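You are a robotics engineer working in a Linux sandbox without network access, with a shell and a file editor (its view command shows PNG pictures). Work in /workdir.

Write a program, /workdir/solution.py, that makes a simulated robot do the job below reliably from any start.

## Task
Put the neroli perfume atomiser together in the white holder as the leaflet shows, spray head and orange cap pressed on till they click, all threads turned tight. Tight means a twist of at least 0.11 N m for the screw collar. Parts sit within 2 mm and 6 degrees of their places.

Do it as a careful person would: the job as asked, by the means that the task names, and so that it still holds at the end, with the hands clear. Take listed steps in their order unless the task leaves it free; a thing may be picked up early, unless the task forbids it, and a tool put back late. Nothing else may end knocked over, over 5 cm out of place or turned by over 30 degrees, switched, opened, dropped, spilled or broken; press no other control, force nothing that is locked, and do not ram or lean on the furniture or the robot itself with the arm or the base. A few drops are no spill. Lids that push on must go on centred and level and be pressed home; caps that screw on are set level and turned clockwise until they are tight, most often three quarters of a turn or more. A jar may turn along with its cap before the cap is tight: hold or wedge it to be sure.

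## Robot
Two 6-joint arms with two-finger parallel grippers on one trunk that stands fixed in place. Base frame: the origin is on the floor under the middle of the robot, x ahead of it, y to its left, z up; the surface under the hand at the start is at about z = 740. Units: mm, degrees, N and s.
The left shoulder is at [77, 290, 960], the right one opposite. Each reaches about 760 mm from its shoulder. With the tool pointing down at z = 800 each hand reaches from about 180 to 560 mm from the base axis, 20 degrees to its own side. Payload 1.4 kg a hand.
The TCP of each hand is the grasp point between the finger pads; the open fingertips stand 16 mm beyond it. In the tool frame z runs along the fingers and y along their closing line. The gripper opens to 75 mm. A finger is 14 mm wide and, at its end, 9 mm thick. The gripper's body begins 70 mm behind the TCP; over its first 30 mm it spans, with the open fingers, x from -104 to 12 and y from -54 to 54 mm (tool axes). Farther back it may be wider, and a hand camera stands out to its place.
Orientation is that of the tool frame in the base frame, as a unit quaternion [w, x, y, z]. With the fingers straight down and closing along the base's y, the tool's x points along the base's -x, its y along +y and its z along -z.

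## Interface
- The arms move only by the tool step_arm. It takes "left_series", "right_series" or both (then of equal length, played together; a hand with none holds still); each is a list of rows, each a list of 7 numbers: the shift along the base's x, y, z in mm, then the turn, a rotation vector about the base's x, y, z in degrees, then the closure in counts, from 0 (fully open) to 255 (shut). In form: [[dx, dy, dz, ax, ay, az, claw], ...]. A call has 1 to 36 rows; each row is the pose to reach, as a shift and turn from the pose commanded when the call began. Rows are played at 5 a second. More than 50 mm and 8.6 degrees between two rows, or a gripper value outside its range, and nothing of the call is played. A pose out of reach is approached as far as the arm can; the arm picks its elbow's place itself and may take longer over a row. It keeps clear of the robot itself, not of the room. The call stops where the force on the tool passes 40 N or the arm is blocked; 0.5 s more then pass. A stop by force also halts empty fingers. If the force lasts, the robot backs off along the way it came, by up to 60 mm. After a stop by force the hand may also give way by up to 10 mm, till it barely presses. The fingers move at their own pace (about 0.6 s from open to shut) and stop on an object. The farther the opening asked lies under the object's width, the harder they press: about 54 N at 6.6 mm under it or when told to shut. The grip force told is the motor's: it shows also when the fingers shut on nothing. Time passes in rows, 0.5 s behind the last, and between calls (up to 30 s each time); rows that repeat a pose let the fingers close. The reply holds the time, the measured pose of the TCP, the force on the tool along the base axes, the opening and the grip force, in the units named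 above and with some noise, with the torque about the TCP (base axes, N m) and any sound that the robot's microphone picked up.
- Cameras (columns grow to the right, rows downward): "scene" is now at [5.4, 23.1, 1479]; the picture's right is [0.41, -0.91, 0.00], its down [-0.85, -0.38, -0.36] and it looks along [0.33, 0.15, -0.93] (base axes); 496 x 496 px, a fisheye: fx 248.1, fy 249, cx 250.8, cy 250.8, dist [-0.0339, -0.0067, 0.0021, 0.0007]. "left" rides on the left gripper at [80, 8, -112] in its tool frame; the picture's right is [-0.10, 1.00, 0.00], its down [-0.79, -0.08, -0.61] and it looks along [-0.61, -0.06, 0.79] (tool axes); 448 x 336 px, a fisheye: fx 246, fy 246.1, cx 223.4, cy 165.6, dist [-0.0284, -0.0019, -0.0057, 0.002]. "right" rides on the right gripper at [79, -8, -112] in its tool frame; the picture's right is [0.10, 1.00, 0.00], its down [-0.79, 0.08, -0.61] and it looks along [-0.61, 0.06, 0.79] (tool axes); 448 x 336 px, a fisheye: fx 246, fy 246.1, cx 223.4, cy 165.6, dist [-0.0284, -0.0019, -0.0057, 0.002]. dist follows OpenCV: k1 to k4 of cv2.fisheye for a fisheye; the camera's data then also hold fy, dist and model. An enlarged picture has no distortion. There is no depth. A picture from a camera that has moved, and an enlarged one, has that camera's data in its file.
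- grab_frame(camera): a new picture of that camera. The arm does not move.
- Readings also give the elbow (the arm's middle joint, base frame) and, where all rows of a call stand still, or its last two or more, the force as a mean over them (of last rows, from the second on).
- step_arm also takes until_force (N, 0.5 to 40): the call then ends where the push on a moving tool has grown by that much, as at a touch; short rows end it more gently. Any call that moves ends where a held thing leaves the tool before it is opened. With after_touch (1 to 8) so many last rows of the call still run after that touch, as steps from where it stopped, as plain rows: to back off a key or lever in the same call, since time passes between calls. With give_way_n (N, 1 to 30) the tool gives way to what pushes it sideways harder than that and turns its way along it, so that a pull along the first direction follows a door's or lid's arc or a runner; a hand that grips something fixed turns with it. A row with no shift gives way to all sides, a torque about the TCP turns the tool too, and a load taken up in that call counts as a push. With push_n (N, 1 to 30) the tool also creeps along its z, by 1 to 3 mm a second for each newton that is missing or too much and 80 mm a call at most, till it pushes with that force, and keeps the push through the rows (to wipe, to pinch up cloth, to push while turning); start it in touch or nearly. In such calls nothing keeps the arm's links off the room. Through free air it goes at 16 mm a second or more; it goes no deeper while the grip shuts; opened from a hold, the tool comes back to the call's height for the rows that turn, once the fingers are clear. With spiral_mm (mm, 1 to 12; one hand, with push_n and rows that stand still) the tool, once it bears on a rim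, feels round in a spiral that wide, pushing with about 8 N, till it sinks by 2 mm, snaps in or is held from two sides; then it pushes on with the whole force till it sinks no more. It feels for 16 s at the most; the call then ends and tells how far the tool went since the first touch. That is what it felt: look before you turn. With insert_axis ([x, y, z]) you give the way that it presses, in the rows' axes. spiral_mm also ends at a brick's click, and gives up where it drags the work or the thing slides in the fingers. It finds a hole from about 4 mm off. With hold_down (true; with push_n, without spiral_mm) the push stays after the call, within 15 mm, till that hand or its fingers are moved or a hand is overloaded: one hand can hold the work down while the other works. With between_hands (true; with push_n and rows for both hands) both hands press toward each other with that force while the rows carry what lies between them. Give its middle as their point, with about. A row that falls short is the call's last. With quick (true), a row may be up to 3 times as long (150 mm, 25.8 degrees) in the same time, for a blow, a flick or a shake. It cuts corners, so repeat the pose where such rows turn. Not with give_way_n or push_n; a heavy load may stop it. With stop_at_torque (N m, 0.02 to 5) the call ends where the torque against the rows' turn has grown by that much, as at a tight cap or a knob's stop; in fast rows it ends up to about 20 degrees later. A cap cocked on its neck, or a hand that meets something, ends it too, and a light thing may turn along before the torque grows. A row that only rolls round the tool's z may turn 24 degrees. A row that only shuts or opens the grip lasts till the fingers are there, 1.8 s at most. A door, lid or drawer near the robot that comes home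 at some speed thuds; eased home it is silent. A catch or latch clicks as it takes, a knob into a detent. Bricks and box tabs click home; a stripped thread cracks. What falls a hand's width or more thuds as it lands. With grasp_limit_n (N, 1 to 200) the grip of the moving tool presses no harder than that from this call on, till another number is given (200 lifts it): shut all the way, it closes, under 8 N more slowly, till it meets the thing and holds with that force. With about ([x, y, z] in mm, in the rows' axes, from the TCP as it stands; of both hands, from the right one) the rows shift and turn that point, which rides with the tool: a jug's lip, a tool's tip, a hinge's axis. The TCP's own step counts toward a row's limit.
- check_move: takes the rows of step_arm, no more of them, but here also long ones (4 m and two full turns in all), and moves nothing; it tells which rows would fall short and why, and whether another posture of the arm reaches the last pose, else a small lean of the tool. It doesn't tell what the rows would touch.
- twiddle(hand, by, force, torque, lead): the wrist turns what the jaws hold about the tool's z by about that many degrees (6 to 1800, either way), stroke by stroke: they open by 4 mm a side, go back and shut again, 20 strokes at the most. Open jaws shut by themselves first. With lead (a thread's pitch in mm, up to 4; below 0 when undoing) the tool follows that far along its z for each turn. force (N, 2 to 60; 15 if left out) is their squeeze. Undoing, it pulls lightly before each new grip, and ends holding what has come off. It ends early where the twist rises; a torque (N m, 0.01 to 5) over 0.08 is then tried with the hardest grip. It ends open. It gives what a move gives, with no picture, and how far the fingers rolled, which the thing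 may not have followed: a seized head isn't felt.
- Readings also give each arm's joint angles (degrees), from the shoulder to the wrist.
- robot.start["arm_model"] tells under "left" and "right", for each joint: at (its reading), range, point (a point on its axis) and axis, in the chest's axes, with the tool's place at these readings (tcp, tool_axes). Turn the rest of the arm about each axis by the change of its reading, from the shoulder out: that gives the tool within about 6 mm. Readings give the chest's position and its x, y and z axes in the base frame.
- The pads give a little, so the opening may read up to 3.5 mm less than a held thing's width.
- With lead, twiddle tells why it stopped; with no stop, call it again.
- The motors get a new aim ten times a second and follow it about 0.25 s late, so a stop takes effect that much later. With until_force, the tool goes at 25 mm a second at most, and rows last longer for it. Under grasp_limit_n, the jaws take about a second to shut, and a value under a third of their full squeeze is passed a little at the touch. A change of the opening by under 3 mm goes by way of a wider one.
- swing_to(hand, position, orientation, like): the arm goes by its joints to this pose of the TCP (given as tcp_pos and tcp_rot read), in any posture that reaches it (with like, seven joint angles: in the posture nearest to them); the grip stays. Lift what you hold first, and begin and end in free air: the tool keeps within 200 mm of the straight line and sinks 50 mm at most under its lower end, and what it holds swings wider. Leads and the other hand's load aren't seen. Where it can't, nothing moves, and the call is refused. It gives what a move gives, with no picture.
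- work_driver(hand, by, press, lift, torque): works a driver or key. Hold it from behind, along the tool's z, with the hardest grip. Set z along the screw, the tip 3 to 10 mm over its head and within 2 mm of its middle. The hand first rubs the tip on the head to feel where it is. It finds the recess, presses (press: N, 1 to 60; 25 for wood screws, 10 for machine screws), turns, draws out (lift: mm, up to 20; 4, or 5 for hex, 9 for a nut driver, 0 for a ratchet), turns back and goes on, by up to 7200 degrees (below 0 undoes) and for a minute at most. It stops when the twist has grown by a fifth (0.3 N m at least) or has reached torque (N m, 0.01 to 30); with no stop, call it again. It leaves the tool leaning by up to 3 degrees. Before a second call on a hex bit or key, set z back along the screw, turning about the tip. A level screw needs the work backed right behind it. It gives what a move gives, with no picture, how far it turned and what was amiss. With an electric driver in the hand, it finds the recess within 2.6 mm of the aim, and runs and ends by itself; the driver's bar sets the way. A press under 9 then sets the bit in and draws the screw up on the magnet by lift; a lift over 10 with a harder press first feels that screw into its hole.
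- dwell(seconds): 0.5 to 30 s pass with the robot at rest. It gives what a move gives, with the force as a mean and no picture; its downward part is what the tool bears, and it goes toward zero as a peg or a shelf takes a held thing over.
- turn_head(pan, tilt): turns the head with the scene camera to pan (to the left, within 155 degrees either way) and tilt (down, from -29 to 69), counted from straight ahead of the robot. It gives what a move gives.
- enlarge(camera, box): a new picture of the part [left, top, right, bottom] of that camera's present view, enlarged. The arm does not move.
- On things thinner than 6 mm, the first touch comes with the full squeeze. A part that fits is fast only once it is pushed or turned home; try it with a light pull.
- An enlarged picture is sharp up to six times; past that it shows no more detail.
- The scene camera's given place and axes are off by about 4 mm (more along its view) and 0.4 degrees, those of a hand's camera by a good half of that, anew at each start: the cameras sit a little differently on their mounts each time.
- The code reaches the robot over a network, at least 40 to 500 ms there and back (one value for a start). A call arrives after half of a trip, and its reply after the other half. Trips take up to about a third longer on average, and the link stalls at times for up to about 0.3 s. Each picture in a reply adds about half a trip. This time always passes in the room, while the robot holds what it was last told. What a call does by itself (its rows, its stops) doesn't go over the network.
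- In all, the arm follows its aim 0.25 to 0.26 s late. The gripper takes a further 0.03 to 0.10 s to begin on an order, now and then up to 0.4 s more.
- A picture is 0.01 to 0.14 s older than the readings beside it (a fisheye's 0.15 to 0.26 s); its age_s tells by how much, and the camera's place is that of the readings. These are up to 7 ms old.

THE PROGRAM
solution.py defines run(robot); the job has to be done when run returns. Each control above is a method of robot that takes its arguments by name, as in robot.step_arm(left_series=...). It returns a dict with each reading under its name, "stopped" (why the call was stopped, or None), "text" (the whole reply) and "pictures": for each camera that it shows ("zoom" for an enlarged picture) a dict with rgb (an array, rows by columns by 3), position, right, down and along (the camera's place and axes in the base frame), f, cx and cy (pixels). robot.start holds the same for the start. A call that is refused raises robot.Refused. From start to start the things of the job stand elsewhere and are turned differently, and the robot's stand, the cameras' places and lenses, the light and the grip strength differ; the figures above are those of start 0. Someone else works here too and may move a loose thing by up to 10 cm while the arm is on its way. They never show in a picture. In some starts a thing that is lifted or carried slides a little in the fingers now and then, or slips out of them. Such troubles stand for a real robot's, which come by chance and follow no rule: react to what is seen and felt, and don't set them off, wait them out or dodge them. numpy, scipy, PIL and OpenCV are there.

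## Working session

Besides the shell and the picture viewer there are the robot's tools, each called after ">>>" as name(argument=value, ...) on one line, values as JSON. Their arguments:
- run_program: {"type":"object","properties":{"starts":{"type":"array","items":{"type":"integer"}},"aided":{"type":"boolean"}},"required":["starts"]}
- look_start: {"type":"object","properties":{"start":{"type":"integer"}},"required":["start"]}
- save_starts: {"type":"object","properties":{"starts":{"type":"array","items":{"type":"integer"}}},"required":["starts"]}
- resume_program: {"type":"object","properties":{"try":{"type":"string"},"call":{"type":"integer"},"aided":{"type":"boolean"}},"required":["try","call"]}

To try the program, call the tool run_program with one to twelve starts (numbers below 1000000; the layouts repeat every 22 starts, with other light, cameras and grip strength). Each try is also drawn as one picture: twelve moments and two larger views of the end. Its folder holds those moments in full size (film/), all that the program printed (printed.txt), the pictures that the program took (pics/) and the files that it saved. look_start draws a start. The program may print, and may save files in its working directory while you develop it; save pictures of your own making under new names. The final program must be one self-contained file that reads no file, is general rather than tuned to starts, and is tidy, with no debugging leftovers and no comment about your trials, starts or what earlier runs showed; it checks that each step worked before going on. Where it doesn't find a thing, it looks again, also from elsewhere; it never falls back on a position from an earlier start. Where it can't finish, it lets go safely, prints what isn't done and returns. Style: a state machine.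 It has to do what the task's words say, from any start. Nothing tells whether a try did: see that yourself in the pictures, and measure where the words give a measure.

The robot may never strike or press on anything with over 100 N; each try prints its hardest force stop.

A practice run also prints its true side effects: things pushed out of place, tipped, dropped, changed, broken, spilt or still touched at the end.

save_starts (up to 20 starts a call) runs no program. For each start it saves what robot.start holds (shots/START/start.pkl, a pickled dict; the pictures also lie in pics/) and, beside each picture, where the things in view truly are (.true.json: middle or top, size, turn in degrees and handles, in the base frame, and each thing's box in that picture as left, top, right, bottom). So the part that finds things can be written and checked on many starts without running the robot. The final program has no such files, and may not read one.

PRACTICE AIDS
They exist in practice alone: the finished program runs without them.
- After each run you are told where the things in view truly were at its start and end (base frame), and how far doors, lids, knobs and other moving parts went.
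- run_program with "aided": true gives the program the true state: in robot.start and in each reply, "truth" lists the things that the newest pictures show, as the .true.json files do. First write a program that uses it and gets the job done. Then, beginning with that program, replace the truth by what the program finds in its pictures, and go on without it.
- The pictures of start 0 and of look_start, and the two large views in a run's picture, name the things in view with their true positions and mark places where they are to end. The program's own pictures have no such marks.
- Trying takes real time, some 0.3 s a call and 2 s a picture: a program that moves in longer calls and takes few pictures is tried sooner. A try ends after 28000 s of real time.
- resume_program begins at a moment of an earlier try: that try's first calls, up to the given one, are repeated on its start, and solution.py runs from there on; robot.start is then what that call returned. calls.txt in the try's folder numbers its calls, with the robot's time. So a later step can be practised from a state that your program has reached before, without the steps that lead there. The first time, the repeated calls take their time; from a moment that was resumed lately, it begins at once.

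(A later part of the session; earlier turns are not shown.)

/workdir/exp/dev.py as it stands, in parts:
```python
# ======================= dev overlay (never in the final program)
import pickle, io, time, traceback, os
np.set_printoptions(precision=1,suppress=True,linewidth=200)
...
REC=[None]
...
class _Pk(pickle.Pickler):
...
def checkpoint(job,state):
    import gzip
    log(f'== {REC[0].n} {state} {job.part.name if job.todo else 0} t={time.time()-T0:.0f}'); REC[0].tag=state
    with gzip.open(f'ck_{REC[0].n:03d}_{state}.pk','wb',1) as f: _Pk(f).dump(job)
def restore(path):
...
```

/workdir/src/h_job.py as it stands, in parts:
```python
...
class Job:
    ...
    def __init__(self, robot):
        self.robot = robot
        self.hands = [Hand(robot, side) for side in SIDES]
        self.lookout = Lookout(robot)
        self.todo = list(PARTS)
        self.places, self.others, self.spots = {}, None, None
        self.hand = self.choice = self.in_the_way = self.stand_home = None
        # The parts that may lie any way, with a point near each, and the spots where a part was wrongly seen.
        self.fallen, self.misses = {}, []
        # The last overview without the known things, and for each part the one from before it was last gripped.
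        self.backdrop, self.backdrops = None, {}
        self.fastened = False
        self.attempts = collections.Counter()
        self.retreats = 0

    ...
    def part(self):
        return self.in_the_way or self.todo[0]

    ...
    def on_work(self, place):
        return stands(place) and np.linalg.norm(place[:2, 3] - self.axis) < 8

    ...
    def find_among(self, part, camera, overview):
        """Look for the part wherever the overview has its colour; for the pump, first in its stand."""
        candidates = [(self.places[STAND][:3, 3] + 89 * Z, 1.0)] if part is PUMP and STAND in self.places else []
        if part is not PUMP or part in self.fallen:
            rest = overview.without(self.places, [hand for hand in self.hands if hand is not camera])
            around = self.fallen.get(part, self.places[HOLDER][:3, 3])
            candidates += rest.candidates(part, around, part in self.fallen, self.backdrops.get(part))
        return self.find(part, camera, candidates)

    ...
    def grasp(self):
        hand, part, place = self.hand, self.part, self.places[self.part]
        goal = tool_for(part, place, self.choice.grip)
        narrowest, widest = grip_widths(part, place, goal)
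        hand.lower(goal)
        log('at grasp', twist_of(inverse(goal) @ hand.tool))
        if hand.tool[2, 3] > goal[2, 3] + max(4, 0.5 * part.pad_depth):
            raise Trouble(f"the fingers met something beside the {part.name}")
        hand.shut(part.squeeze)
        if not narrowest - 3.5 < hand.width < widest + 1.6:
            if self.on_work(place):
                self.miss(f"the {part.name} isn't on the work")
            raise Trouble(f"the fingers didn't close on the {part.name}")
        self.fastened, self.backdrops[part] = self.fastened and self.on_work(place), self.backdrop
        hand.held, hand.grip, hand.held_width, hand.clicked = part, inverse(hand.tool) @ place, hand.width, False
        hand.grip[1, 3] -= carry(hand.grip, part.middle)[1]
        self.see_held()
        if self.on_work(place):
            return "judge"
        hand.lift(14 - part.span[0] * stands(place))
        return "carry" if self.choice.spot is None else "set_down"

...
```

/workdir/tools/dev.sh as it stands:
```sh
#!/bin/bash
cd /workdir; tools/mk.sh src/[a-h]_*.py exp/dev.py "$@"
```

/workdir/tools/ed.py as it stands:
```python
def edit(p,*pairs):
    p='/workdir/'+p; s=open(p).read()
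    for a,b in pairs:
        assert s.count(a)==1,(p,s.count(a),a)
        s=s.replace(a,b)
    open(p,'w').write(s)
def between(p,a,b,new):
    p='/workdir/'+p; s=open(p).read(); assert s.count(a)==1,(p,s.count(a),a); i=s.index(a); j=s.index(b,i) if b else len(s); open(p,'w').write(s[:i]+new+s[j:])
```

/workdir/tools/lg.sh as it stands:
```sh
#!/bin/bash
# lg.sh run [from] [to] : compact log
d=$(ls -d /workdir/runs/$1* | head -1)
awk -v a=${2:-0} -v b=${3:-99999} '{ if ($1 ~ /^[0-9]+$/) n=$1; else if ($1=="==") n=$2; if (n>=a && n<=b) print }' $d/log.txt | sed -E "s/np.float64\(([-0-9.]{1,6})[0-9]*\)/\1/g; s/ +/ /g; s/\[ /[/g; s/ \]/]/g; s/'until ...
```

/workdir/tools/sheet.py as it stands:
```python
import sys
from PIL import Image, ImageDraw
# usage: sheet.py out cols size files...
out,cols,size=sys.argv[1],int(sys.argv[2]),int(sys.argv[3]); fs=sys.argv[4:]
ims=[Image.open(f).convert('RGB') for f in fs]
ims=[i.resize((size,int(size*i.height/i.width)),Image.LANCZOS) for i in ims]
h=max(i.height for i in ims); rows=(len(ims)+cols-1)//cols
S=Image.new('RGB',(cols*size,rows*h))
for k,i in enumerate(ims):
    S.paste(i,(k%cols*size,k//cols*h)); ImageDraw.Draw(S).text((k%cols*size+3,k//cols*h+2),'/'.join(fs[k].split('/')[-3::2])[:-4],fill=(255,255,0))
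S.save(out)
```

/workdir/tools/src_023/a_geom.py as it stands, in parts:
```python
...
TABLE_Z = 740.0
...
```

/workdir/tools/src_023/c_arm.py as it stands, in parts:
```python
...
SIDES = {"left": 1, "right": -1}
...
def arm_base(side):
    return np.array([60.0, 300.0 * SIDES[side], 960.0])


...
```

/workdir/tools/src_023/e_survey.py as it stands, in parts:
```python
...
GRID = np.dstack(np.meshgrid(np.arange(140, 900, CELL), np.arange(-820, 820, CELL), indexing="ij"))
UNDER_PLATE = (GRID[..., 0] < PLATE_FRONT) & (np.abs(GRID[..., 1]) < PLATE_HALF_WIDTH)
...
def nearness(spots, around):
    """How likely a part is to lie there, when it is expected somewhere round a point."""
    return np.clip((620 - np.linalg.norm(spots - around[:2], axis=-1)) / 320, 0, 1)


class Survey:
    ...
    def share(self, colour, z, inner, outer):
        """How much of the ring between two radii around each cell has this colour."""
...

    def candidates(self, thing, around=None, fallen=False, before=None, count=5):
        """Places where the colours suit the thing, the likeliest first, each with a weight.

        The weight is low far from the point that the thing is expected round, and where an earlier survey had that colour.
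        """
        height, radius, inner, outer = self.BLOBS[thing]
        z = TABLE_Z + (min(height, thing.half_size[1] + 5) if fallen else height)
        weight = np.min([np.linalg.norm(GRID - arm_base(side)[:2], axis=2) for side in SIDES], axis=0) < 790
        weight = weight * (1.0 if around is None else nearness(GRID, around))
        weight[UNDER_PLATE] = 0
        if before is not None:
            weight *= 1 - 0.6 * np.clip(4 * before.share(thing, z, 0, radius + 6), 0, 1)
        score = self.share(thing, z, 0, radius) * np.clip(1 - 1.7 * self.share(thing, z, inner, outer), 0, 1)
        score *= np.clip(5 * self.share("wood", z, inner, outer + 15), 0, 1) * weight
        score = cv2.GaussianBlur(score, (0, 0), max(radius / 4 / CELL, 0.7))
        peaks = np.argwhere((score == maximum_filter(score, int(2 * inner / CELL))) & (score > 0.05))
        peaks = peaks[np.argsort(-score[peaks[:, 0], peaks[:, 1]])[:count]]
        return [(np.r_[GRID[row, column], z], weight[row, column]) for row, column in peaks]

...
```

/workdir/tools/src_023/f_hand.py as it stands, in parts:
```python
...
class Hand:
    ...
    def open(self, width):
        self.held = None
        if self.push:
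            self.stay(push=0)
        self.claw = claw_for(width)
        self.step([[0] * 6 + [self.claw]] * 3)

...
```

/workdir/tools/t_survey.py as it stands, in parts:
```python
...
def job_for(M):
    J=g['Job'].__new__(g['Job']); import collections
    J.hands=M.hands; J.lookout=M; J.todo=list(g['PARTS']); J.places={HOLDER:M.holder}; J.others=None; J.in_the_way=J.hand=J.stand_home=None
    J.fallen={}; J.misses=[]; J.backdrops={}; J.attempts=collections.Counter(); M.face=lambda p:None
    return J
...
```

>>> run_program(starts=[66,67,68,70,71,72,73,74,75,77,78,83], aided=true)

```text
start 66: the program ran to its end; ended at 799 s after 468 calls; force stops 1, the hardest at 40 N; side effects: none; picture: runs/023_start66/film.png
truly, at the start (base frame, mm): neroli flask middle [563.0, 60.0, 780.0], turned 51.0 degrees; spray pump middle [434.0, 204.0, 797.0], turned -115.0 degrees; screw collar middle [414.0, 69.0, 748.0], turned -117.0 degrees; spray head middle [453.0, -268.0, 747.0], turned -108.0 degrees; perfume overcap middle [522.0, -202.0, 761.0], turned -14.0 degrees; orange lipstick refill middle [436.0, 344.0, 779.0], turned -90.0 degrees; red lipstick refill middle [436.0, 296.0, 779.0], turned -90.0 degrees; purple lipstick refill middle [484.0, 344.0, 779.0], turned -90.0 degrees; refill holder middle [460.0, 320.0, 754.0], turned -90.0 degrees; pink lipstick refill middle [484.0, 296.0, 779.0], turned -90.0 degrees; black tester stand middle [470.0, 640.0, 753.0], turned -90.0 degrees; pump holder middle [434.0, 204.0, 781.0], turned -115.0 degrees; cream header sign middle [580.0, 290.0, 795.0], turned -90.0 degrees; slotted sign holder middle [580.0, 290.0, 749.0], turned -90.0 degrees; supply carton middle [665.0, -485.0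, 785.0], turned -86.0 degrees
truly, at the end (base frame, mm): neroli flask middle [470.0, 25.0, 788.0], turned 90.0 degrees; spray pump middle [470.0, 25.0, 804.0], turned -140.0 degrees; screw collar middle [470.0, 25.0, 826.0], turned -124.0 degrees; spray head middle [470.0, 25.0, 849.0], turned -71.0 degrees; perfume overcap middle [470.0, 25.0, 842.0], turned -26.0 degrees; orange lipstick refill middle [436.0, 344.0, 779.0], turned -90.0 degrees; purple lipstick refill middle [484.0, 344.0, 779.0], turned -90.0 degrees; refill holder middle [460.0, 320.0, 754.0], turned -90.0 degrees; pump holder middle [434.0, 204.0, 781.0], turned -115.0 degrees; black tester stand middle [470.0, 640.0, 753.0], turned -90.0 degrees; cream header sign middle [580.0, 290.0, 795.0], turned -90.0 degrees
327 approach the orange cap isn't where it was seen
348 approach the right hand was stopped on its way
367 approach the orange cap isn't where it was seen
387 approach the orange cap isn't where it was seen
Done: the atomiser is put together.

start 67: the program ran to its end; ended at 697 s after 446 calls; force stops 0; side effects: none; picture: runs/023_start67/film.png
truly, at the start (base frame, mm): neroli flask middle [421.0, 184.0, 780.0], turned 72.0 degrees; spray pump middle [563.0, 44.0, 797.0], turned -65.0 degrees; screw collar middle [306.0, -123.0, 748.0], turned -130.0 degrees; spray head middle [391.0, 36.0, 747.0], turned -145.0 degrees; perfume overcap middle [553.0, -36.0, 761.0], turned 123.0 degrees; red lipstick refill middle [436.0, 296.0, 779.0], turned -90.0 degrees; pink lipstick refill middle [484.0, 296.0, 779.0], turned -90.0 degrees; orange lipstick refill middle [436.0, 344.0, 779.0], turned -90.0 degrees; refill holder middle [460.0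, 320.0, 754.0], turned -90.0 degrees; purple lipstick refill middle [484.0, 344.0, 779.0], turned -90.0 degrees; cream header sign middle [580.0, 290.0, 795.0], turned -90.0 degrees; pump holder middle [563.0, 44.0, 781.0], turned -65.0 degrees; slotted sign holder middle [580.0, 290.0, 749.0], turned -90.0 degrees
truly, at the end (base frame, mm): neroli flask middle [470.0, 24.0, 788.0], turned 90.0 degrees; screw collar middle [470.0, 24.0, 826.0], turned -109.0 degrees; spray head middle [470.0, 24.0, 849.0], turned -109.0 degrees; perfume overcap middle [470.0, 24.0, 842.0], turned 86.0 degrees; orange lipstick refill middle [436.0, 344.0, 779.0], turned -90.0 degrees; red lipstick refill middle [436.0, 296.0, 779.0], turned -90.0 degrees; refill holder middle [460.0, 320.0, 754.0], turned -90.0 degrees; black tester stand middle [470.0, 640.0, 753.0], turned -90.0 degrees; cream header sign middle [580.0, 290.0, 795.0], turned -90.0 degrees
Done: the atomiser is put together.

start 68: the program did not end by itself; ended at 531 s after 283 calls; force stops 0; side effects: none; picture: runs/023_start68/film.png
truly, at the start (base frame, mm): neroli flask middle [508.0, -250.0, 780.0], turned 170.0 degrees; screw collar middle [691.0, -45.0, 748.0], turned -154.0 degrees; spray head middle [429.0, -113.0, 747.0], turned 67.0 degrees; perfume overcap middle [393.0, -193.0, 761.0], turned -158.0 degrees; red lipstick refill middle [486.0, 146.0, 779.0], turned -90.0 degrees; orange lipstick refill middle [486.0, 194.0, 779.0], turned -90.0 degrees; pink lipstick refill middle [534.0, 146.0, 779.0], turned -90.0 degrees; refill holder middle [510.0, 170.0, 754.0], turned -90.0 degrees; purple lipstick refill middle [534.0, 194.0, 779.0], turned -90.0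 degrees; pump holder middle [604.0, -110.0, 781.0], turned -77.0 degrees; cream header sign middle [630.0, 140.0, 795.0], turned -90.0 degrees; slotted sign holder middle [630.0, 140.0, 749.0], turned -90.0 degrees
truly, at the end (base frame, mm): neroli flask middle [520.0, -125.0, 788.0], turned 90.0 degrees; spray pump middle [520.0, -124.0, 804.0], turned -77.0 degrees; screw collar middle [461.0, -16.0, 748.0], turned -121.0 degrees; spray head middle [429.0, -113.0, 747.0], turned 67.0 degrees; perfume overcap middle [393.0, -193.0, 761.0], turned -158.0 degrees; black tester stand middle [520.0, 490.0, 753.0], turned -90.0 degrees; orange lipstick refill middle [486.0, 194.0, 779.0], turned -90.0 degrees; red lipstick refill middle [486.0, 146.0, 779.0], turned -90.0 degrees
218 grasp the fingers met something beside the collar

start 70: the program did not end by itself; ended at 535 s after 331 calls; force stops 0; side effects: none; picture: runs/023_start70/film.png
truly, at the start (base frame, mm): neroli flask middle [347.0, 127.0, 780.0], turned 113.0 degrees; spray pump middle [468.0, 112.0, 797.0], turned -112.0 degrees; screw collar middle [509.0, -144.0, 748.0], turned 84.0 degrees; perfume overcap middle [529.0, -45.0, 761.0], turned -160.0 degrees; pump holder middle [468.0, 112.0, 781.0], turned -112.0 degrees; red lipstick refill middle [436.0, 246.0, 779.0], turned -90.0 degrees; orange lipstick refill middle [436.0, 294.0, 779.0], turned -90.0 degrees; pink lipstick refill middle [484.0, 246.0, 779.0], turned -90.0 degrees; refill holder middle [460.0, 270.0, 754.0], turned -90.0 degrees; purple lipstick refill middle [484.0, 294.0, 779.0], turned -90.0 degrees; cream header sign middle [580.0, 240.0, 795.0], turned -90.0 degrees; slotted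 sign holder middle [580.0, 240.0, 749.0], turned -90.0 degrees
truly, at the end (base frame, mm): neroli flask middle [470.0, -25.0, 788.0], turned 89.0 degrees; spray pump middle [470.0, -26.0, 804.0], turned -123.0 degrees; screw collar middle [470.0, -25.0, 826.0], turned 94.0 degrees; spray head middle [470.0, -26.0, 849.0], turned 176.0 degrees; perfume overcap middle [529.0, -45.0, 761.0], turned -160.0 degrees; pump holder middle [468.0, 113.0, 781.0], turned -112.0 degrees; pink lipstick refill middle [484.0, 246.0, 779.0], turned -90.0 degrees; leaflet middle [761.0, 43.0, 873.0], turned -80.0 degrees; cream header sign middle [580.0, 240.0, 795.0], turned -90.0 degrees; slotted sign holder middle [580.0, 240.0, 749.0], turned -90.0 degrees; refill holder middle [460.0, 270.0, 754.0], turned -90.0 degrees; orange lipstick refill middle [436.0, 294.0, 779.0], turned -90.0 degrees

start 71: the program ran to its end; ended at 835 s after 422 calls; force stops 0; side effects: none; picture: runs/023_start71/film.png
truly, at the start (base frame, mm): neroli flask middle [452.0, -321.0, 780.0], turned 135.0 degrees; spray pump middle [559.0, -286.0, 797.0], turned -159.0 degrees; screw collar middle [324.0, -201.0, 748.0], turned -146.0 degrees; spray head middle [497.0, -406.0, 747.0], turned -167.0 degrees; perfume overcap middle [422.0, -438.0, 761.0], turned 30.0 degrees; red lipstick refill middle [553.0, -64.0, 779.0], turned -135.0 degrees; pump holder middle [559.0, -286.0, 781.0], turned -159.0 degrees; orange lipstick refill middle [587.0, -30.0, 779.0], turned -135.0 degrees; pink lipstick refill middle [587.0, -98.0, 779.0], turned -135.0 degrees; refill holder middle [587.0, -64.0, 754.0], turned -135.0 degrees; leaflet middle [645.0, -503.0, 873.0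], turned -128.0 degrees; purple lipstick refill middle [621.0, -64.0, 779.0], turned -135.0 degrees; cream header sign middle [651.0, -170.0, 795.0], turned -135.0 degrees; supply carton middle [163.0, -778.0, 785.0], turned -131.0 degrees
truly, at the end (base frame, mm): neroli flask middle [385.0, -280.0, 788.0], turned 44.0 degrees; screw collar middle [385.0, -280.0, 826.0], turned -169.0 degrees; spray head middle [385.0, -280.0, 849.0], turned 158.0 degrees; perfume overcap middle [385.0, -280.0, 842.0], turned 53.0 degrees; supply carton middle [163.0, -778.0, 785.0], turned -131.0 degrees
Done: the atomiser is put together.

start 72: the program ran to its end; ended at 711 s after 438 calls; force stops 0; side effects: none; picture: runs/023_start72/film.png
truly, at the start (base frame, mm): neroli flask middle [454.0, -268.0, 780.0], turned -126.0 degrees; spray pump middle [572.0, -272.0, 797.0], turned -146.0 degrees; screw collar middle [417.0, -222.0, 748.0], turned -5.0 degrees; spray head middle [319.0, -222.0, 747.0], turned 121.0 degrees; perfume overcap middle [306.0, -455.0, 761.0], turned 60.0 degrees; pump holder middle [572.0, -272.0, 781.0], turned -146.0 degrees; red lipstick refill middle [624.0, -134.0, 779.0], turned -135.0 degrees; orange lipstick refill middle [658.0, -100.0, 779.0], turned -135.0 degrees; refill holder middle [658.0, -134.0, 754.0], turned -135.0 degrees
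truly, at the end (base frame, mm): neroli flask middle [456.0, -350.0, 788.0], turned -135.0 degrees; screw collar middle [456.0, -350.0, 826.0], turned -29.0 degrees; spray head middle [457.0, -350.0, 849.0], turned 62.0 degrees; perfume overcap middle [456.0, -350.0, 842.0], turned 107.0 degrees
Done: the atomiser is put together.

start 73: the program ran to its end; ended at 680 s after 405 calls; force stops 0; side effects: none; picture: runs/023_start73/film.png
truly, at the start (base frame, mm): neroli flask middle [505.0, -353.0, 780.0], turned 6.0 degrees; screw collar middle [391.0, -218.0, 748.0], turned 80.0 degrees; spray head middle [294.0, -433.0, 747.0], turned 177.0 degrees; perfume overcap middle [387.0, -543.0, 761.0], turned -9.0 degrees; red lipstick refill middle [588.0, -99.0, 779.0], turned -135.0 degrees; pump holder middle [547.0, -223.0, 781.0], turned -142.0 degrees; orange lipstick refill middle [622.0, -65.0, 779.0], turned -135.0 degrees; pink lipstick refill middle [622.0, -133.0, 779.0], turned -135.0 degrees; refill holder middle [622.0, -99.0, 754.0], turned -135.0 degrees; purple lipstick refill middle [656.0, -99.0, 779.0], turned -135.0 degrees
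truly, at the end (base frame, mm): neroli flask middle [421.0, -315.0, 788.0], turned 44.0 degrees; screw collar middle [421.0, -315.0, 826.0], turned 54.0 degrees; spray head middle [420.0, -315.0, 849.0], turned -123.0 degrees; perfume overcap middle [421.0, -315.0, 842.0], turned 27.0 degrees; supply carton middle [198.0, -813.0, 785.0], turned -131.0 degrees
99 grasp the fingers didn't close on the pump
Done: the atomiser is put together.

start 74: the program ran to its end; ended at 679 s after 407 calls; force stops 0; side effects: none; picture: runs/023_start74/film.png
truly, at the start (base frame, mm): neroli flask middle [419.0, -185.0, 780.0], turned -133.0 degrees; screw collar middle [451.0, -433.0, 748.0], turned 5.0 degrees; spray head middle [392.0, -476.0, 747.0], turned 166.0 degrees; perfume overcap middle [371.0, -286.0, 761.0], turned -78.0 degrees; supply carton middle [198.0, -813.0, 785.0], turned -131.0 degrees; supply carton middle [389.0, -891.0, 795.0], turned -141.0 degrees; red lipstick refill middle [588.0, -99.0, 779.0], turned -135.0 degrees; orange lipstick refill middle [622.0, -65.0, 779.0], turned -135.0 degrees; pink lipstick refill middle [622.0, -133.0, 779.0], turned -135.0 degrees; refill holder middle [622.0, -99.0, 754.0], turned -135.0 degrees; purple lipstick refill middle [656.0, -99.0, 779.0], turned -135.0 degrees; pump holder middle [551.0, -310.0, 781.0], turned -144.0 degrees
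truly, at the end (base frame, mm): neroli flask middle [421.0, -315.0, 788.0], turned -136.0 degrees; screw collar middle [421.0, -315.0, 826.0], turned 43.0 degrees; spray head middle [421.0, -315.0, 849.0], turned -158.0 degrees; perfume overcap middle [421.0, -315.0, 842.0], turned -38.0 degrees; supply carton middle [198.0, -813.0, 785.0], turned -131.0 degrees
157 approach the collar isn't where it was seen
Done: the atomiser is put together.

start 75: the program did not end by itself; ended at 472 s after 279 calls; force stops 0; side effects: spray head is still touched; picture: runs/023_start75/film.png
truly, at the start (base frame, mm): neroli flask middle [567.0, -279.0, 780.0], turned -76.0 degrees; screw collar middle [500.0, -425.0, 748.0], turned 45.0 degrees; spray head middle [332.0, -253.0, 747.0], turned -12.0 degrees; perfume overcap middle [416.0, -237.0, 761.0], turned 103.0 degrees; pump holder middle [507.0, -187.0, 781.0], turned -132.0 degrees; red lipstick refill middle [588.0, -99.0, 779.0], turned -135.0 degrees; orange lipstick refill middle [622.0, -65.0, 779.0], turned -135.0 degrees; pink lipstick refill middle [622.0, -133.0, 779.0], turned -135.0 degrees; refill holder middle [622.0, -99.0, 754.0], turned -135.0 degrees; cream header sign middle [686.0, -205.0, 795.0], turned -135.0 degrees; purple lipstick refill middle [656.0, -99.0, 779.0], turned -135.0 degrees; slotted sign holder middle [686.0, -205.0, 749.0], turned -135.0 degrees; leaflet middle [730.0, -507.0, 873.0], turned -139.0 degrees
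truly, at the end (base frame, mm): neroli flask middle [421.0, -315.0, 788.0], turned -137.0 degrees; spray pump middle [420.0, -314.0, 804.0], turned -142.0 degrees; screw collar middle [421.0, -315.0, 826.0], turned 56.0 degrees; spray head middle [332.0, -253.0, 761.0], turned -12.0 degrees; perfume overcap middle [416.0, -237.0, 761.0], turned 103.0 degrees; pump holder middle [508.0, -186.0, 781.0], turned -132.0 degrees; red lipstick refill middle [588.0, -99.0, 779.0], turned -135.0 degrees; pink lipstick refill middle [622.0, -133.0, 779.0], turned -135.0 degrees; refill holder middle [622.0, -99.0, 754.0], turned -135.0 degrees; orange lipstick refill middle [622.0, -65.0, 779.0], turned -135.0 degrees; cream header sign middle [686.0, -205.0, 795.0], turned -135.0 degrees; slotted sign holder middle [686.0, -205.0, 749.0], turned -135.0 degrees; purple lipstick refill middle [656.0, -99.0, 779.0], turned -135.0 degrees

start 77: the program ran to its end; ended at 748 s after 369 calls; force stops 0; side effects: none; picture: runs/023_start77/film.png
truly, at the start (base frame, mm): neroli flask middle [527.0, -97.0, 780.0], turned 42.0 degrees; spray pump middle [475.0, 158.0, 797.0], turned -85.0 degrees; screw collar middle [405.0, -62.0, 748.0], turned -25.0 degrees; spray head middle [400.0, 9.0, 747.0], turned 146.0 degrees; perfume overcap middle [575.0, 60.0, 761.0], turned 112.0 degrees; pump holder middle [475.0, 158.0, 781.0], turned -85.0 degrees; red lipstick refill middle [436.0, 296.0, 779.0], turned -90.0 degrees; pink lipstick refill middle [484.0, 296.0, 779.0], turned -90.0 degrees; orange lipstick refill middle [436.0, 344.0, 779.0], turned -90.0 degrees; refill holder middle [460.0, 320.0, 754.0], turned -90.0 degrees; purple lipstick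 refill middle [484.0, 344.0, 779.0], turned -90.0 degrees; cream header sign middle [580.0, 290.0, 795.0], turned -90.0 degrees; slotted sign holder middle [580.0, 290.0, 749.0], turned -90.0 degrees
truly, at the end (base frame, mm): neroli flask middle [470.0, 25.0, 788.0], turned 90.0 degrees; spray pump middle [469.0, 25.0, 804.0], turned -98.0 degrees; screw collar middle [470.0, 25.0, 826.0], turned -14.0 degrees; spray head middle [469.0, 25.0, 849.0], turned 110.0 degrees; perfume overcap middle [470.0, 25.0, 842.0], turned 88.0 degrees; orange lipstick refill middle [436.0, 344.0, 779.0], turned -90.0 degrees; red lipstick refill middle [436.0, 296.0, 779.0], turned -90.0 degrees; purple lipstick refill middle [484.0, 344.0, 779.0], turned -90.0 degrees; refill holder middle [460.0, 320.0, 754.0], turned -90.0 degrees; pink lipstick refill middle [484.0, 296.0, 779.0], turned -90.0 degrees; black tester stand middle [470.0, 640.0, 753.0], turned -90.0 degrees; pump holder middle [476.0, 158.0, 781.0], turned -85.0 degrees; cream header sign middle [580.0, 290.0, 795.0], turned -90.0 degrees
Done: the atomiser is put together.

start 78: the program ran to its end; ended at 911 s after 536 calls; force stops 0; side effects: none; picture: runs/023_start78/film.png
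truly, at the start (base frame, mm): neroli flask middle [613.0, -7.0, 780.0], turned 94.0 degrees; spray pump middle [556.0, 160.0, 797.0], turned -93.0 degrees; screw collar middle [454.0, -183.0, 748.0], turned 135.0 degrees; spray head middle [540.0, 39.0, 747.0], turned -53.0 degrees; perfume overcap middle [547.0, 91.0, 761.0], turned -71.0 degrees; red lipstick refill middle [436.0, 296.0, 779.0], turned -90.0 degrees; pink lipstick refill middle [484.0, 296.0, 779.0], turned -90.0 degrees; orange lipstick refill middle [436.0, 344.0, 779.0], turned -90.0 degrees; pump holder middle [556.0, 160.0, 781.0], turned -93.0 degrees; refill holder middle [460.0, 320.0, 754.0], turned -90.0 degrees; purple lipstick refill middle [484.0, 344.0, 779.0], turned -90.0 degrees; cream header sign middle [580.0, 290.0, 795.0], turned -90.0 degrees; slotted sign holder middle [580.0, 290.0, 749.0], turned -90.0 degrees
truly, at the end (base frame, mm): neroli flask middle [470.0, 25.0, 788.0], turned 89.0 degrees; spray pump middle [470.0, 25.0, 804.0], turned -116.0 degrees; screw collar middle [470.0, 25.0, 826.0], turned 147.0 degrees; spray head middle [470.0, 25.0, 849.0], turned -17.0 degrees; perfume overcap middle [470.0, 25.0, 842.0], turned -11.0 degrees; orange lipstick refill middle [436.0, 344.0, 779.0], turned -90.0 degrees; red lipstick refill middle [436.0, 296.0, 779.0], turned -90.0 degrees; purple lipstick refill middle [484.0, 344.0, 779.0], turned -90.0 degrees; refill holder middle [460.0, 320.0, 754.0], turned -90.0 degrees; pink lipstick refill middle [484.0, 296.0, 779.0], turned -90.0 degrees; black tester stand middle [470.0, 640.0, 753.0], turned -90.0 degrees; cream header sign middle [580.0, 290.0, 795.0], turned -90.0 degrees
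Done: the atomiser is put together.

start 83: the program did not end by itself; ended at 637 s after 422 calls; force stops 0; side effects: none; picture: runs/023_start83/film.png
truly, at the start (base frame, mm): neroli flask middle [484.0, -99.0, 780.0], turned -37.0 degrees; spray pump middle [541.0, 171.0, 797.0], turned -69.0 degrees; screw collar middle [472.0, 58.0, 748.0], turned 37.0 degrees; spray head middle [574.0, 242.0, 747.0], turned 109.0 degrees; perfume overcap middle [590.0, -52.0, 761.0], turned -128.0 degrees; red lipstick refill middle [486.0, 296.0, 779.0], turned -90.0 degrees; orange lipstick refill middle [486.0, 344.0, 779.0], turned -90.0 degrees; pump holder middle [541.0, 171.0, 781.0], turned -69.0 degrees; pink lipstick refill middle [534.0, 296.0, 779.0], turned -90.0 degrees; refill holder middle [510.0, 320.0, 754.0], turned -90.0 degrees; purple lipstick refill middle [534.0, 344.0, 779.0], turned -90.0 degrees; cream header sign middle [630.0, 290.0, 795.0], turned -90.0 degrees; slotted sign holder middle [630.0, 290.0, 749.0], turned -90.0 degrees
truly, at the end (base frame, mm): neroli flask middle [520.0, 25.0, 788.0], turned -92.0 degrees; spray pump middle [519.0, 25.0, 804.0], turned -92.0 degrees; screw collar middle [520.0, 25.0, 826.0], turned 20.0 degrees; spray head middle [435.0, -25.0, 747.0], turned 50.0 degrees; perfume overcap middle [590.0, -52.0, 761.0], turned -128.0 degrees; red lipstick refill middle [486.0, 296.0, 779.0], turned -90.0 degrees; refill holder middle [510.0, 320.0, 754.0], turned -90.0 degrees; pink lipstick refill middle [534.0, 296.0, 779.0], turned -90.0 degrees
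55 insert the holder isn't seen
```

```bash
cd /workdir; free -m; for s in 68 70 75 83; do d=runs/023_start$s; echo "--- $s"; tail -3 $d/printed.txt; tail -3 $d/log.txt | cut -c1-200; grep "^==" $d/log.txt | tail -1; tail -2 $d/calls.txt | cut -c1-200; ls -la --time-style=full-iso $d/log.txt; done; for s in 66 67 71 72 73 74 77 78; do grep "^==" runs/023_start$s/log.txt | tail -1; done; dmesg 2>/dev/null | tail -5; cat /sys/fs/cgroup/memory.events /sys/fs/cgroup/memory.max 2>/dev/null
```

```text
               total        used        free      shared  buff/cache   available
Mem:            3987         376        2442          13        1412        3611
Swap:              0           0           0
--- 68
218 grasp the fingers met something beside the collar
  278 locate spray head at [ 430.  -114.4] -> (array([ 430. , -114.4]), 0) 0.93 ([429.0, -113.0, 747.0], 67.0, 0)
  279 locate orange cap at [ 393.4 -194.3] -> (array([ 393.4, -194.3]), 0) 0.85 ([393.0, -193.0, 761.0], -158.0, 0)
== 283 plan collar t=1047
== 283 plan collar t=1047
282 530.0 s enlarge
283 530.5 s enlarge
-rw-r--r-- 1 agent agent 34806 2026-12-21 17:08:56.488242490 +0000 runs/023_start68/log.txt
--- 70
  330 l 2x[ -0.3   0.9  11.    0.1   0.1   0.  163.2]  -> [469.5 -32.7 878.4] F[ 1.4 -1.8  0.2] T[-0.01, -0.02, -0.01] w27.2 g0.1
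  331 l 3x[ -0.9  -1.   16.2  -0.1  -0.1  -0.  163.2]  -> [467.8 -32.2 891.7] F[-0.2 -0.5  0.3] T[-0.04, -0.04, -0.02] w27.2 g0.1
== 331 verify spray head t=1184
== 331 verify spray head t=1184
330 533.8 s step_arm
331 535.0 s step_arm
-rw-r--r-- 1 agent agent 42327 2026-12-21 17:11:14.036245754 +0000 runs/023_start70/log.txt
--- 75
  278 r 2x[  1.1   0.4  12.6   0.2  -0.1   0.1 255. ]  -> [ 332.7 -250.5  774.6] F[ 0.2  0.1 -1.6] T[-0.02, 0.05, 0.06] w13.2 g34.5
  279 r 1x[ -0.2   1.3   4.1   0.   -0.    0.4 255. ]  -> [ 332.7 -248.9  778.5] F[-0.9 -0.2 -0.2] T[0.01, 0.0, 0.0] w13.2 g35.6
== 279 carry spray head t=923
== 279 carry spray head t=923
278 471.2 s step_arm
279 472.0 s step_arm
-rw-r--r-- 1 agent agent 34826 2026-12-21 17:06:53.156239563 +0000 runs/023_start75/log.txt
--- 83
55 insert the holder isn't seen
plan (np.float64(3.011204138216399), 'left', Grip(yaw=300, lean=29, shallow=False), 324, np.float64(29.0), None) tilt 0.0
  422 l 3x[0. 0. 0. 0. 0. 0. 0.]  -> [ 222.1  417.1 1020. ] F[-0.5 -0.1 -0.2] T[0.01, -0.02, 0.0] w74.8 g0.1
== 422 approach spray head t=1356
== 422 approach spray head t=1356
421 629.3 s enlarge
422 637.4 s step_arm
-rw-r--r-- 1 agent agent 53257 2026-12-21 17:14:37.516250582 +0000 runs/023_start83/log.txt
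== 468 report 0 t=1629
== 446 report 0 t=1500
== 422 report 0 t=1571
== 438 report 0 t=1509
== 405 report 0 t=1455
== 407 report 0 t=1413
== 369 report 0 t=1424
== 536 report 0 t=1682
```

```bash
cd /workdir && ls -la runs/023_start66/ck_* | tail -2; du -sh runs/023_* | tail -3; rm -f runs/023_*/ck_*_{start,survey,grasp,carry,insert,judge,release,verify,screw,press,back_off,finish,report,regain}.pk; cat > /tmp/e2.py <<'EOF'
from ed import *
between('src/e_survey.py','    def candidates(self','        score = self.share(thing, z, 0, radius) *','''    def blob(self, thing, fallen):
        """The level at which the thing's colour is looked for, and its three radii."""
        height, *radii = self.BLOBS[thing]
        return TABLE_Z + (min(height, thing.half_size[1] + 5) if fallen else height), *radii

    def lookalikes(self, part):
        """A map, from 0 to 1, of where something has the colour of this part."""
        z, radius, _, _ = self.blob(part, True)
        return np.clip(4 * self.share(part, z, 0, radius + 6), 0, 1)

    def candidates(self, thing, around=None, fallen=False, lookalikes=0, count=5):
        """Places where the colours suit the thing, the likeliest first, each with a weight.

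        The weight is low far from the point that the thing is expected round, and where it has lookalikes.
        """
        z, radius, inner, outer = self.blob(thing, fallen)
        weight = np.min([np.linalg.norm(GRID - arm_base(side)[:2], axis=2) for side in SIDES], axis=0) < 790
        weight = weight * ~UNDER_PLATE * (1 - 0.6 * lookalikes) * (1 if around is None else nearness(GRID, around))
''')
edit('src/h_job.py',
("self.backdrops.get(part))","self.lookalikes.get(part, 0))"),
('''        # The last overview without the known things, and for each part the one from before it was last gripped.
        self.backdrop, self.backdrops = None, {}
''','''        # The last overview without the known things, and for each gripped part where else its colour was to be seen.
        self.backdrop, self.lookalikes = None, {}
'''),
("self.fastened, self.backdrops[part] = self.fastened and self.on_work(place), self.backdrop","self.fastened, self.lookalikes[part] = self.fastened and self.on_work(place), self.backdrop.lookalikes(part)"))
edit('exp/dev.py',
("t={time.time()-T0:.0f}'); REC[0].tag=state\n    with gzip.open(f'ck_{REC[0].n:03d}_{state}.pk','wb',1) as f: _Pk(f).dump(job)",
"t={time.time()-T0:.0f} rss={resource.getrusage(0).ru_maxrss//1024} cpu={time.process_time():.0f}'); REC[0].tag=state\n    if state=='plan':\n        b,job.backdrop=job.backdrop,None\n        with gzip.open(f'ck_{REC[0].n:03d}_{state}.pk','wb',1) as f: _Pk(f).dump(job)\n        job.backdrop=b"),
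("import pickle, io, time, traceback, os","import pickle, io, time, traceback, os, resource"))
edit('tools/t_survey.py',("J.backdrops={}","J.lookalikes={}"))
EOF
tools/py /tmp/e2.py; tools/py tools/st.py 023; tools/lg.sh 023_start66 318 392 | cut -c1-210 | grep -v "^ [0-9]* [lr] .*g0\.[0-9]$"
```

```text
-rw-r--r-- 1 agent agent 128952815 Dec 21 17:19 runs/023_start66/ck_465_finish.pk
-rw-r--r-- 1 agent agent 128952980 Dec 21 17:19 runs/023_start66/ck_468_report.pk
4.0G	runs/023_start77
5.8G	runs/023_start78
3.5G	runs/023_start83
023 66  | flask: l35i | pump: l29i | collar: l35ii | head: r29i | cap: r29! r51(c203)! r51(c179)! r29! r29i
023 67  | flask: l22i | pump: l35iii | collar: l22i | head: l22ii | cap: r35i
023 68  | flask: r29i | pump: r35i | collar: r51(c157) | stand:D | collar: r51(c23)! r51(c30)D
023 70  | flask: r29i | pump: l29i | collar: r22i | head: l29iii
023 71  | flask: r15i | pump: r29iiii | collar: r15i | head: r15i | cap: r15i
023 72  | flask: r22i | pump: r29iiii | collar: r15i | head: r15ii | cap: r15i
023 73  | flask: r15i | pump: r29! r29ii | collar: r15i | head: r15i | cap: r15i
023 74  | flask: r15i | pump: r29i | collar: r8! r15i | head: r29i | cap: r35(c21)i
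023 75  | flask: r35i | pump: r22i | collar: r15i | head: r15
023 77  | flask: r35i | pump: l29i | collar: l22i | head: l35i | cap: l35i
023 78  | flask: l51D l22i | pump: l29i | collar: r29i | head: l29i | cap: l15(c19) | stand:D | cap: l22(c16) | stand:D | cap: l22(c16)i
023 83  | flask: r35i!i | pump: l29iii | collar: l40(c23)i | head: l35(c42) | stand:D | head: l51(c18)D l29
 319 locate pump stand at [436.8 198.4] -> (array([436.8, 198.4]), 65) 0.95 ([434.0, 204.0, 781.0], -115.0, 0)
 320 locate orange cap at [525.4 -208.5] -> (array([525.5, -208.4]), 0) 0.91 ([522.0, -202.0, 761.0], -14.0, 0)
== 324 plan orange cap t=1114
plan (2.94, 'right', Grip(yaw=12, lean=29, shallow=False), 36, 29.0, None) tilt 0.0
== 325 approach orange cap t=1140
 327 fit orange cap s=0.42 n=240 d=[-2.4 -2. -1.3 0. 0. -0.] sig=[8.3 8.2 1.6 0.4 0.4 8.] f=919 dist=282
TROUBLE the orange cap isn't where it was seen
== 327 regain orange cap t=1157
== 330 survey orange cap t=1174
 333 locate pump stand at [436.8 198.4] -> (array([436.8, 198.4]), 65) 0.95 ([434.0, 204.0, 781.0], -115.0, 0)
 338 locate orange cap at [528.9 -209.5] -> (array([525.5, -208.5]), 0) 0.88 ([522.0, -202.0, 761.0], -14.0, 0)
 338 locate orange cap at [528.9 -209.5] -> (array([546.9, -217.3]), 160) 0.55 ([522.0, -202.0, 761.0], -14.0, 0)
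 339 locate orange cap at [742.4 -151.7] -> (array([745.1, -140.]), 0) 0.41 ([522.0, -202.0, 761.0], -14.0, 0)
 339 locate orange cap at [742.4 -151.7] -> (array([748. , -168.7]), 71) 0.58 ([522.0, -202.0, 761.0], -14.0, 0)
== 339 plan orange cap t=1207
plan (202.98, 'right', Grip(yaw=270, lean=51, shallow=False), 41.18, 51, array([380., -20.])) tilt 88.72
clearing None
== 339 approach orange cap t=1222
 342 locate orange cap at [741. -144.8] -> (array([768., -140.]), 0) 0.26 ([522.0, -202.0, 761.0], -14.0, 0)
 342 locate orange cap at [741. -144.8] -> (array([775., -169.]), 81) 0.28 ([522.0, -202.0, 761.0], -14.0, 0)
 343 fit orange cap s=0.90 n=232 d=[-16.5 -20.4 7.6 -6. 0.6 0.] sig=[3.5 8.3 8.5 8. 4. 4.] f=1080 dist=334
 348 r 5x[73.1 17.1 -103.9 0. -0.1 0. 60.5] -> [734. -137.3 909.5] F[-0.1 1.1 3.] T[-0.08, 0.02, -0.07] w56.9 g0.6 right hand out of reach, approached as far as the arm can: row 3 (row 3: the arm is stretched; 
TROUBLE the right hand was stopped on its way
== 348 regain orange cap t=1248
== 354 survey orange cap t=1261
 358 locate pump stand at [436.8 198.4] -> (array([436.8, 198.4]), 65) 0.95 ([434.0, 204.0, 781.0], -115.0, 0)
 359 locate orange cap at [772.3 -146.7] -> (array([753.3, -141.9]), 0) 0.40 ([522.0, -202.0, 761.0], -14.0, 0)
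 359 locate orange cap at [772.3 -146.7] -> (array([785.9, -162.4]), 138) 0.38 ([522.0, -202.0, 761.0], -14.0, 0)
== 363 plan orange cap t=1285
plan (179.30, 'right', Grip(yaw=12, lean=51, shallow=False), 48.36, 50.0, array([380., 60.])) tilt 0.0
clearing None
== 364 approach orange cap t=1319
 366 locate orange cap at [753.3 -141.9] -> (array([771.1, -130.9]), 0) 0.10 ([522.0, -202.0, 761.0], -14.0, 0)
 366 locate orange cap at [753.3 -141.9] -> (array([780.2, -146.4]), 93) 0.31 ([522.0, -202.0, 761.0], -14.0, 0)
 367 fit orange cap s=0.20 n=224 d=[0.5 17.9 1.1 0.1 -0.1 0.] sig=[8.2 8.5 2.2 0.4 0.4 8.] f=991 dist=326
TROUBLE the orange cap isn't where it was seen
== 367 regain orange cap t=1346
== 370 survey orange cap t=1365
 373 locate pump stand at [436.8 198.4] -> (array([436.8, 198.4]), 65) 0.95 ([434.0, 204.0, 781.0], -115.0, 0)
 378 locate orange cap at [528.9 -209.5] -> (array([525.5, -208.5]), 0) 0.91 ([522.0, -202.0, 761.0], -14.0, 0)
 378 locate orange cap at [528.9 -209.5] -> (array([547.2, -217.3]), 160) 0.55 ([522.0, -202.0, 761.0], -14.0, 0)
 379 locate orange cap at [744.4 -151.7] -> (array([747.3, -140.6]), 0) 0.42 ([522.0, -202.0, 761.0], -14.0, 0)
 379 locate orange cap at [744.4 -151.7] -> (array([750.1, -169.1]), 71) 0.57 ([522.0, -202.0, 761.0], -14.0, 0)
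== 379 plan orange cap t=1392
plan (3.70, 'right', Grip(yaw=336, lean=29, shallow=False), 36, 29.0, None) tilt 0.0
== 379 approach orange cap t=1398
 381 locate orange cap at [525.5 -208.5] -> (array([518.4, -208.4]), 0) 0.86 ([522.0, -202.0, 761.0], -14.0, 0)
 381 locate orange cap at [525.5 -208.5] -> (array([544.5, -217.6]), 161) 0.51 ([522.0, -202.0, 761.0], -14.0, 0)
 382 fit orange cap s=0.46 n=231 d=[0.6 -0.6 -0.6 0.1 -0.1 -0.] sig=[8.4 8.3 1.6 0.5 0.5 8.] f=873 dist=278
 387 fit orange cap s=0.03 n=360 d=[-0.5 -0.1 -0.4 0. 0. -0.] sig=[3. 2.8 1.5 0.4 0.4 2.] f=887 dist=182
TROUBLE the orange cap isn't where it was seen
== 387 regain orange cap t=1420
== 392 survey orange cap t=1432
```

```bash
cd /workdir && rm -f runs/023_*/ck_*; d=runs/023_start66; ls $d/ov_3[2-9]* $d/ov_4[0-1]*| tr '\n' ' '; tools/lg.sh 023_start74 150 160 | grep "fit\|locate" | cut -c1-200;  tools/lg.sh 023_start83 48 66 | grep "fit\|locate\|TROU" | cut -c1-200; tools/lg.sh 023_start73 88 100 | cut -c1-200;  tools/py tools/sheet.py /tmp/a.png 3 500 $d/ov_327_0.jpg $d/ov_343_0.jpg $d/ov_382_0.jpg $d/ov_387_0.jpg runs/023_start74/ov_157_0.jpg runs/023_start83/ov_055_0.jpg
```

```text
runs/023_start66/ov_327_0.jpg runs/023_start66/ov_343_0.jpg runs/023_start66/ov_367_0.jpg runs/023_start66/ov_382_0.jpg runs/023_start66/ov_387_0.jpg runs/023_start66/ov_404_0.jpg runs/023_start66/ov_409_0.jpg runs/023_start66/ov_417_0.jpg  152 fit collar s=0.75 n=342 d=[0.3 -1.2 0.2 -0. 0.1 -0.] sig=[8.4 8.3 1.7 0.6 0.5 8.] f=1146 dist=273
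 157 fit collar s=0.03 n=610 d=[0.1 0. -0.1 0. 0. -0.] sig=[2.9 2.8 1.5 0.5 0.5 2.] f=1297 dist=171
 52 fit white holder s=0.89 n=447 d=[-0.3 0.5 3.2 -0.1 0.1 0.] sig=[2.2 2.3 2. 0.6 0.6 0.5] f=530 dist=174
 53 fit flask s=0.80 n=429 d=[-0.1 0. -0. 0. 0. -0.] sig=[1.3 4.4 2.8 4. 1.2 1.2] f=565 dist=165
 55 fit white holder s=0.44 n=460 d=[-0.2 0.8 -0.8 -0. -0. 0.] sig=[0.5 0.5 0.5 0.2 0.3 0.2] f=536 dist=167
TROUBLE the holder isn't seen
 61 fit white holder s=0.89 n=458 d=[-0.7 0.6 -0.9 0.1 0.1 0.] sig=[1.1 1.1 1.1 0.3 0.4 0.3] f=550 dist=172
 62 fit flask s=0.81 n=429 d=[0. -0. -0. -0. -0. 0.] sig=[1.3 4.4 2.8 4. 1.2 1.2] f=565 dist=165
 65 fit white holder s=0.61 n=456 d=[0.8 -1.4 1.1 0. -0. -0.] sig=[0.5 0.5 0.5 0.2 0.3 0.2] f=538 dist=168
 66 fit flask s=0.78 n=427 d=[0.2 -0.4 0. -0.2 -0.1 0.2] sig=[1.3 4.4 2.8 4. 1.2 1.2] f=565 dist=165
 88 r 24x[397.1 245. -132.8 -15.2 -26.7 80.3 0.] -> [515.7 -239.2 892.2] F[-2. -0.7 0.2] T[-0.01, 0.01, -0.01] w74.6 g0.1
 89 r 1x[2.7 11.9 -4.1 0.3 -0.4 1.2 0.] -> [520.8 -227.2 889.8] F[0.5 0.4 0.8] T[0.0, 0.03, 0.02] w74.6 g0.0
 90 fit pump s=0.85 n=101 d=[5. -1.2 0.7 -0. -0.1 -0.] sig=[8.3 8.4 1.7 0.5 0.5 8.] f=559 dist=198
 91 r 3x[0. 0. 0. 0. 0. 0. 166.6] -> [520.4 -226.9 888.5] F[-0.5 -0.5 0.3] T[-0.03, -0.01, 0.01] w25.8 g0.1
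 92 r 2x[28.7 3.8 -18.2 -0.1 0.1 0.1 166.6] -> [548.4 -223.1 870.4] F[-3.6 -0.9 -1.2] T[-0.02, -0.04, 0.04] w25.8 g0.1
 93 fit pump s=0.74 n=100 d=[-0.9 -0.8 0.3 -0. -0. 0.] sig=[3. 3.2 1.3 0.5 0.5 2.] f=669 dist=168
 94 r 1x[-1.5 -2.5 -0.1 0.1 -0.2 -0.2 166.6] -> [548.2 -224.6 869.8] F[1.4 1.3 1.3] T[-0.02, 0.02, -0.01] w25.8 g0.0
== 94 grasp pump t=266
 95 r 2x[-2.3 1.2 -9.2 -0.1 0.7 0.2 166.6] {uf: 12} -> [546.5 -224. 862.1] F[-1. -0.8 0.3] T[0.02, 0.03, 0.0] w25.8 g0.0
 96 r 2x[-0.2 0. -7.8 0. 0. -0.1 166.6] {uf: 12} -> [545.2 -223.6 854.1] F[0.4 0.3 0.5] T[-0.02, 0.03, -0.02] w25.8 g0.1
 97 r 2x[-0.1 -0.1 -8. -0. 0. -0. 166.6] {uf: 12} -> [546.1 -224.1 847.9] F[0.7 -0.3 0.2] T[0.0, 0.05, 0.0] w25.8 g0.1
 98 r 2x[-0.1 0.1 -5.1 -0. 0. 0. 166.6] {uf: 12} -> [545.4 -223.5 842.] F[-0.7 0.2 1.1] T[-0.02, 0.04, 0.02] w25.8 g0.1
at grasp [1.1 0.6 0.6 -0.2 -0. -0.]
 99 r 3x[0. 0. 0. 0. 0. 0. 255.] {'grasp_limit_n': 30} -> [545.2 -223.4 840.8] F[1.1 0.5 0.5] T[-0.05, 0.0, 0.04] w14.5 g30.5
TROUBLE the fingers didn't close on the pump
== 99 regain pump t=278
 100 r 3x[0. 0. 0. 0. 0. 0. 158.1] -> [545.4 -224.1 840.4] F[0.1 0.2 -0.1] T[0.01, 0.0, 0.05] w28.8 g0.0
```

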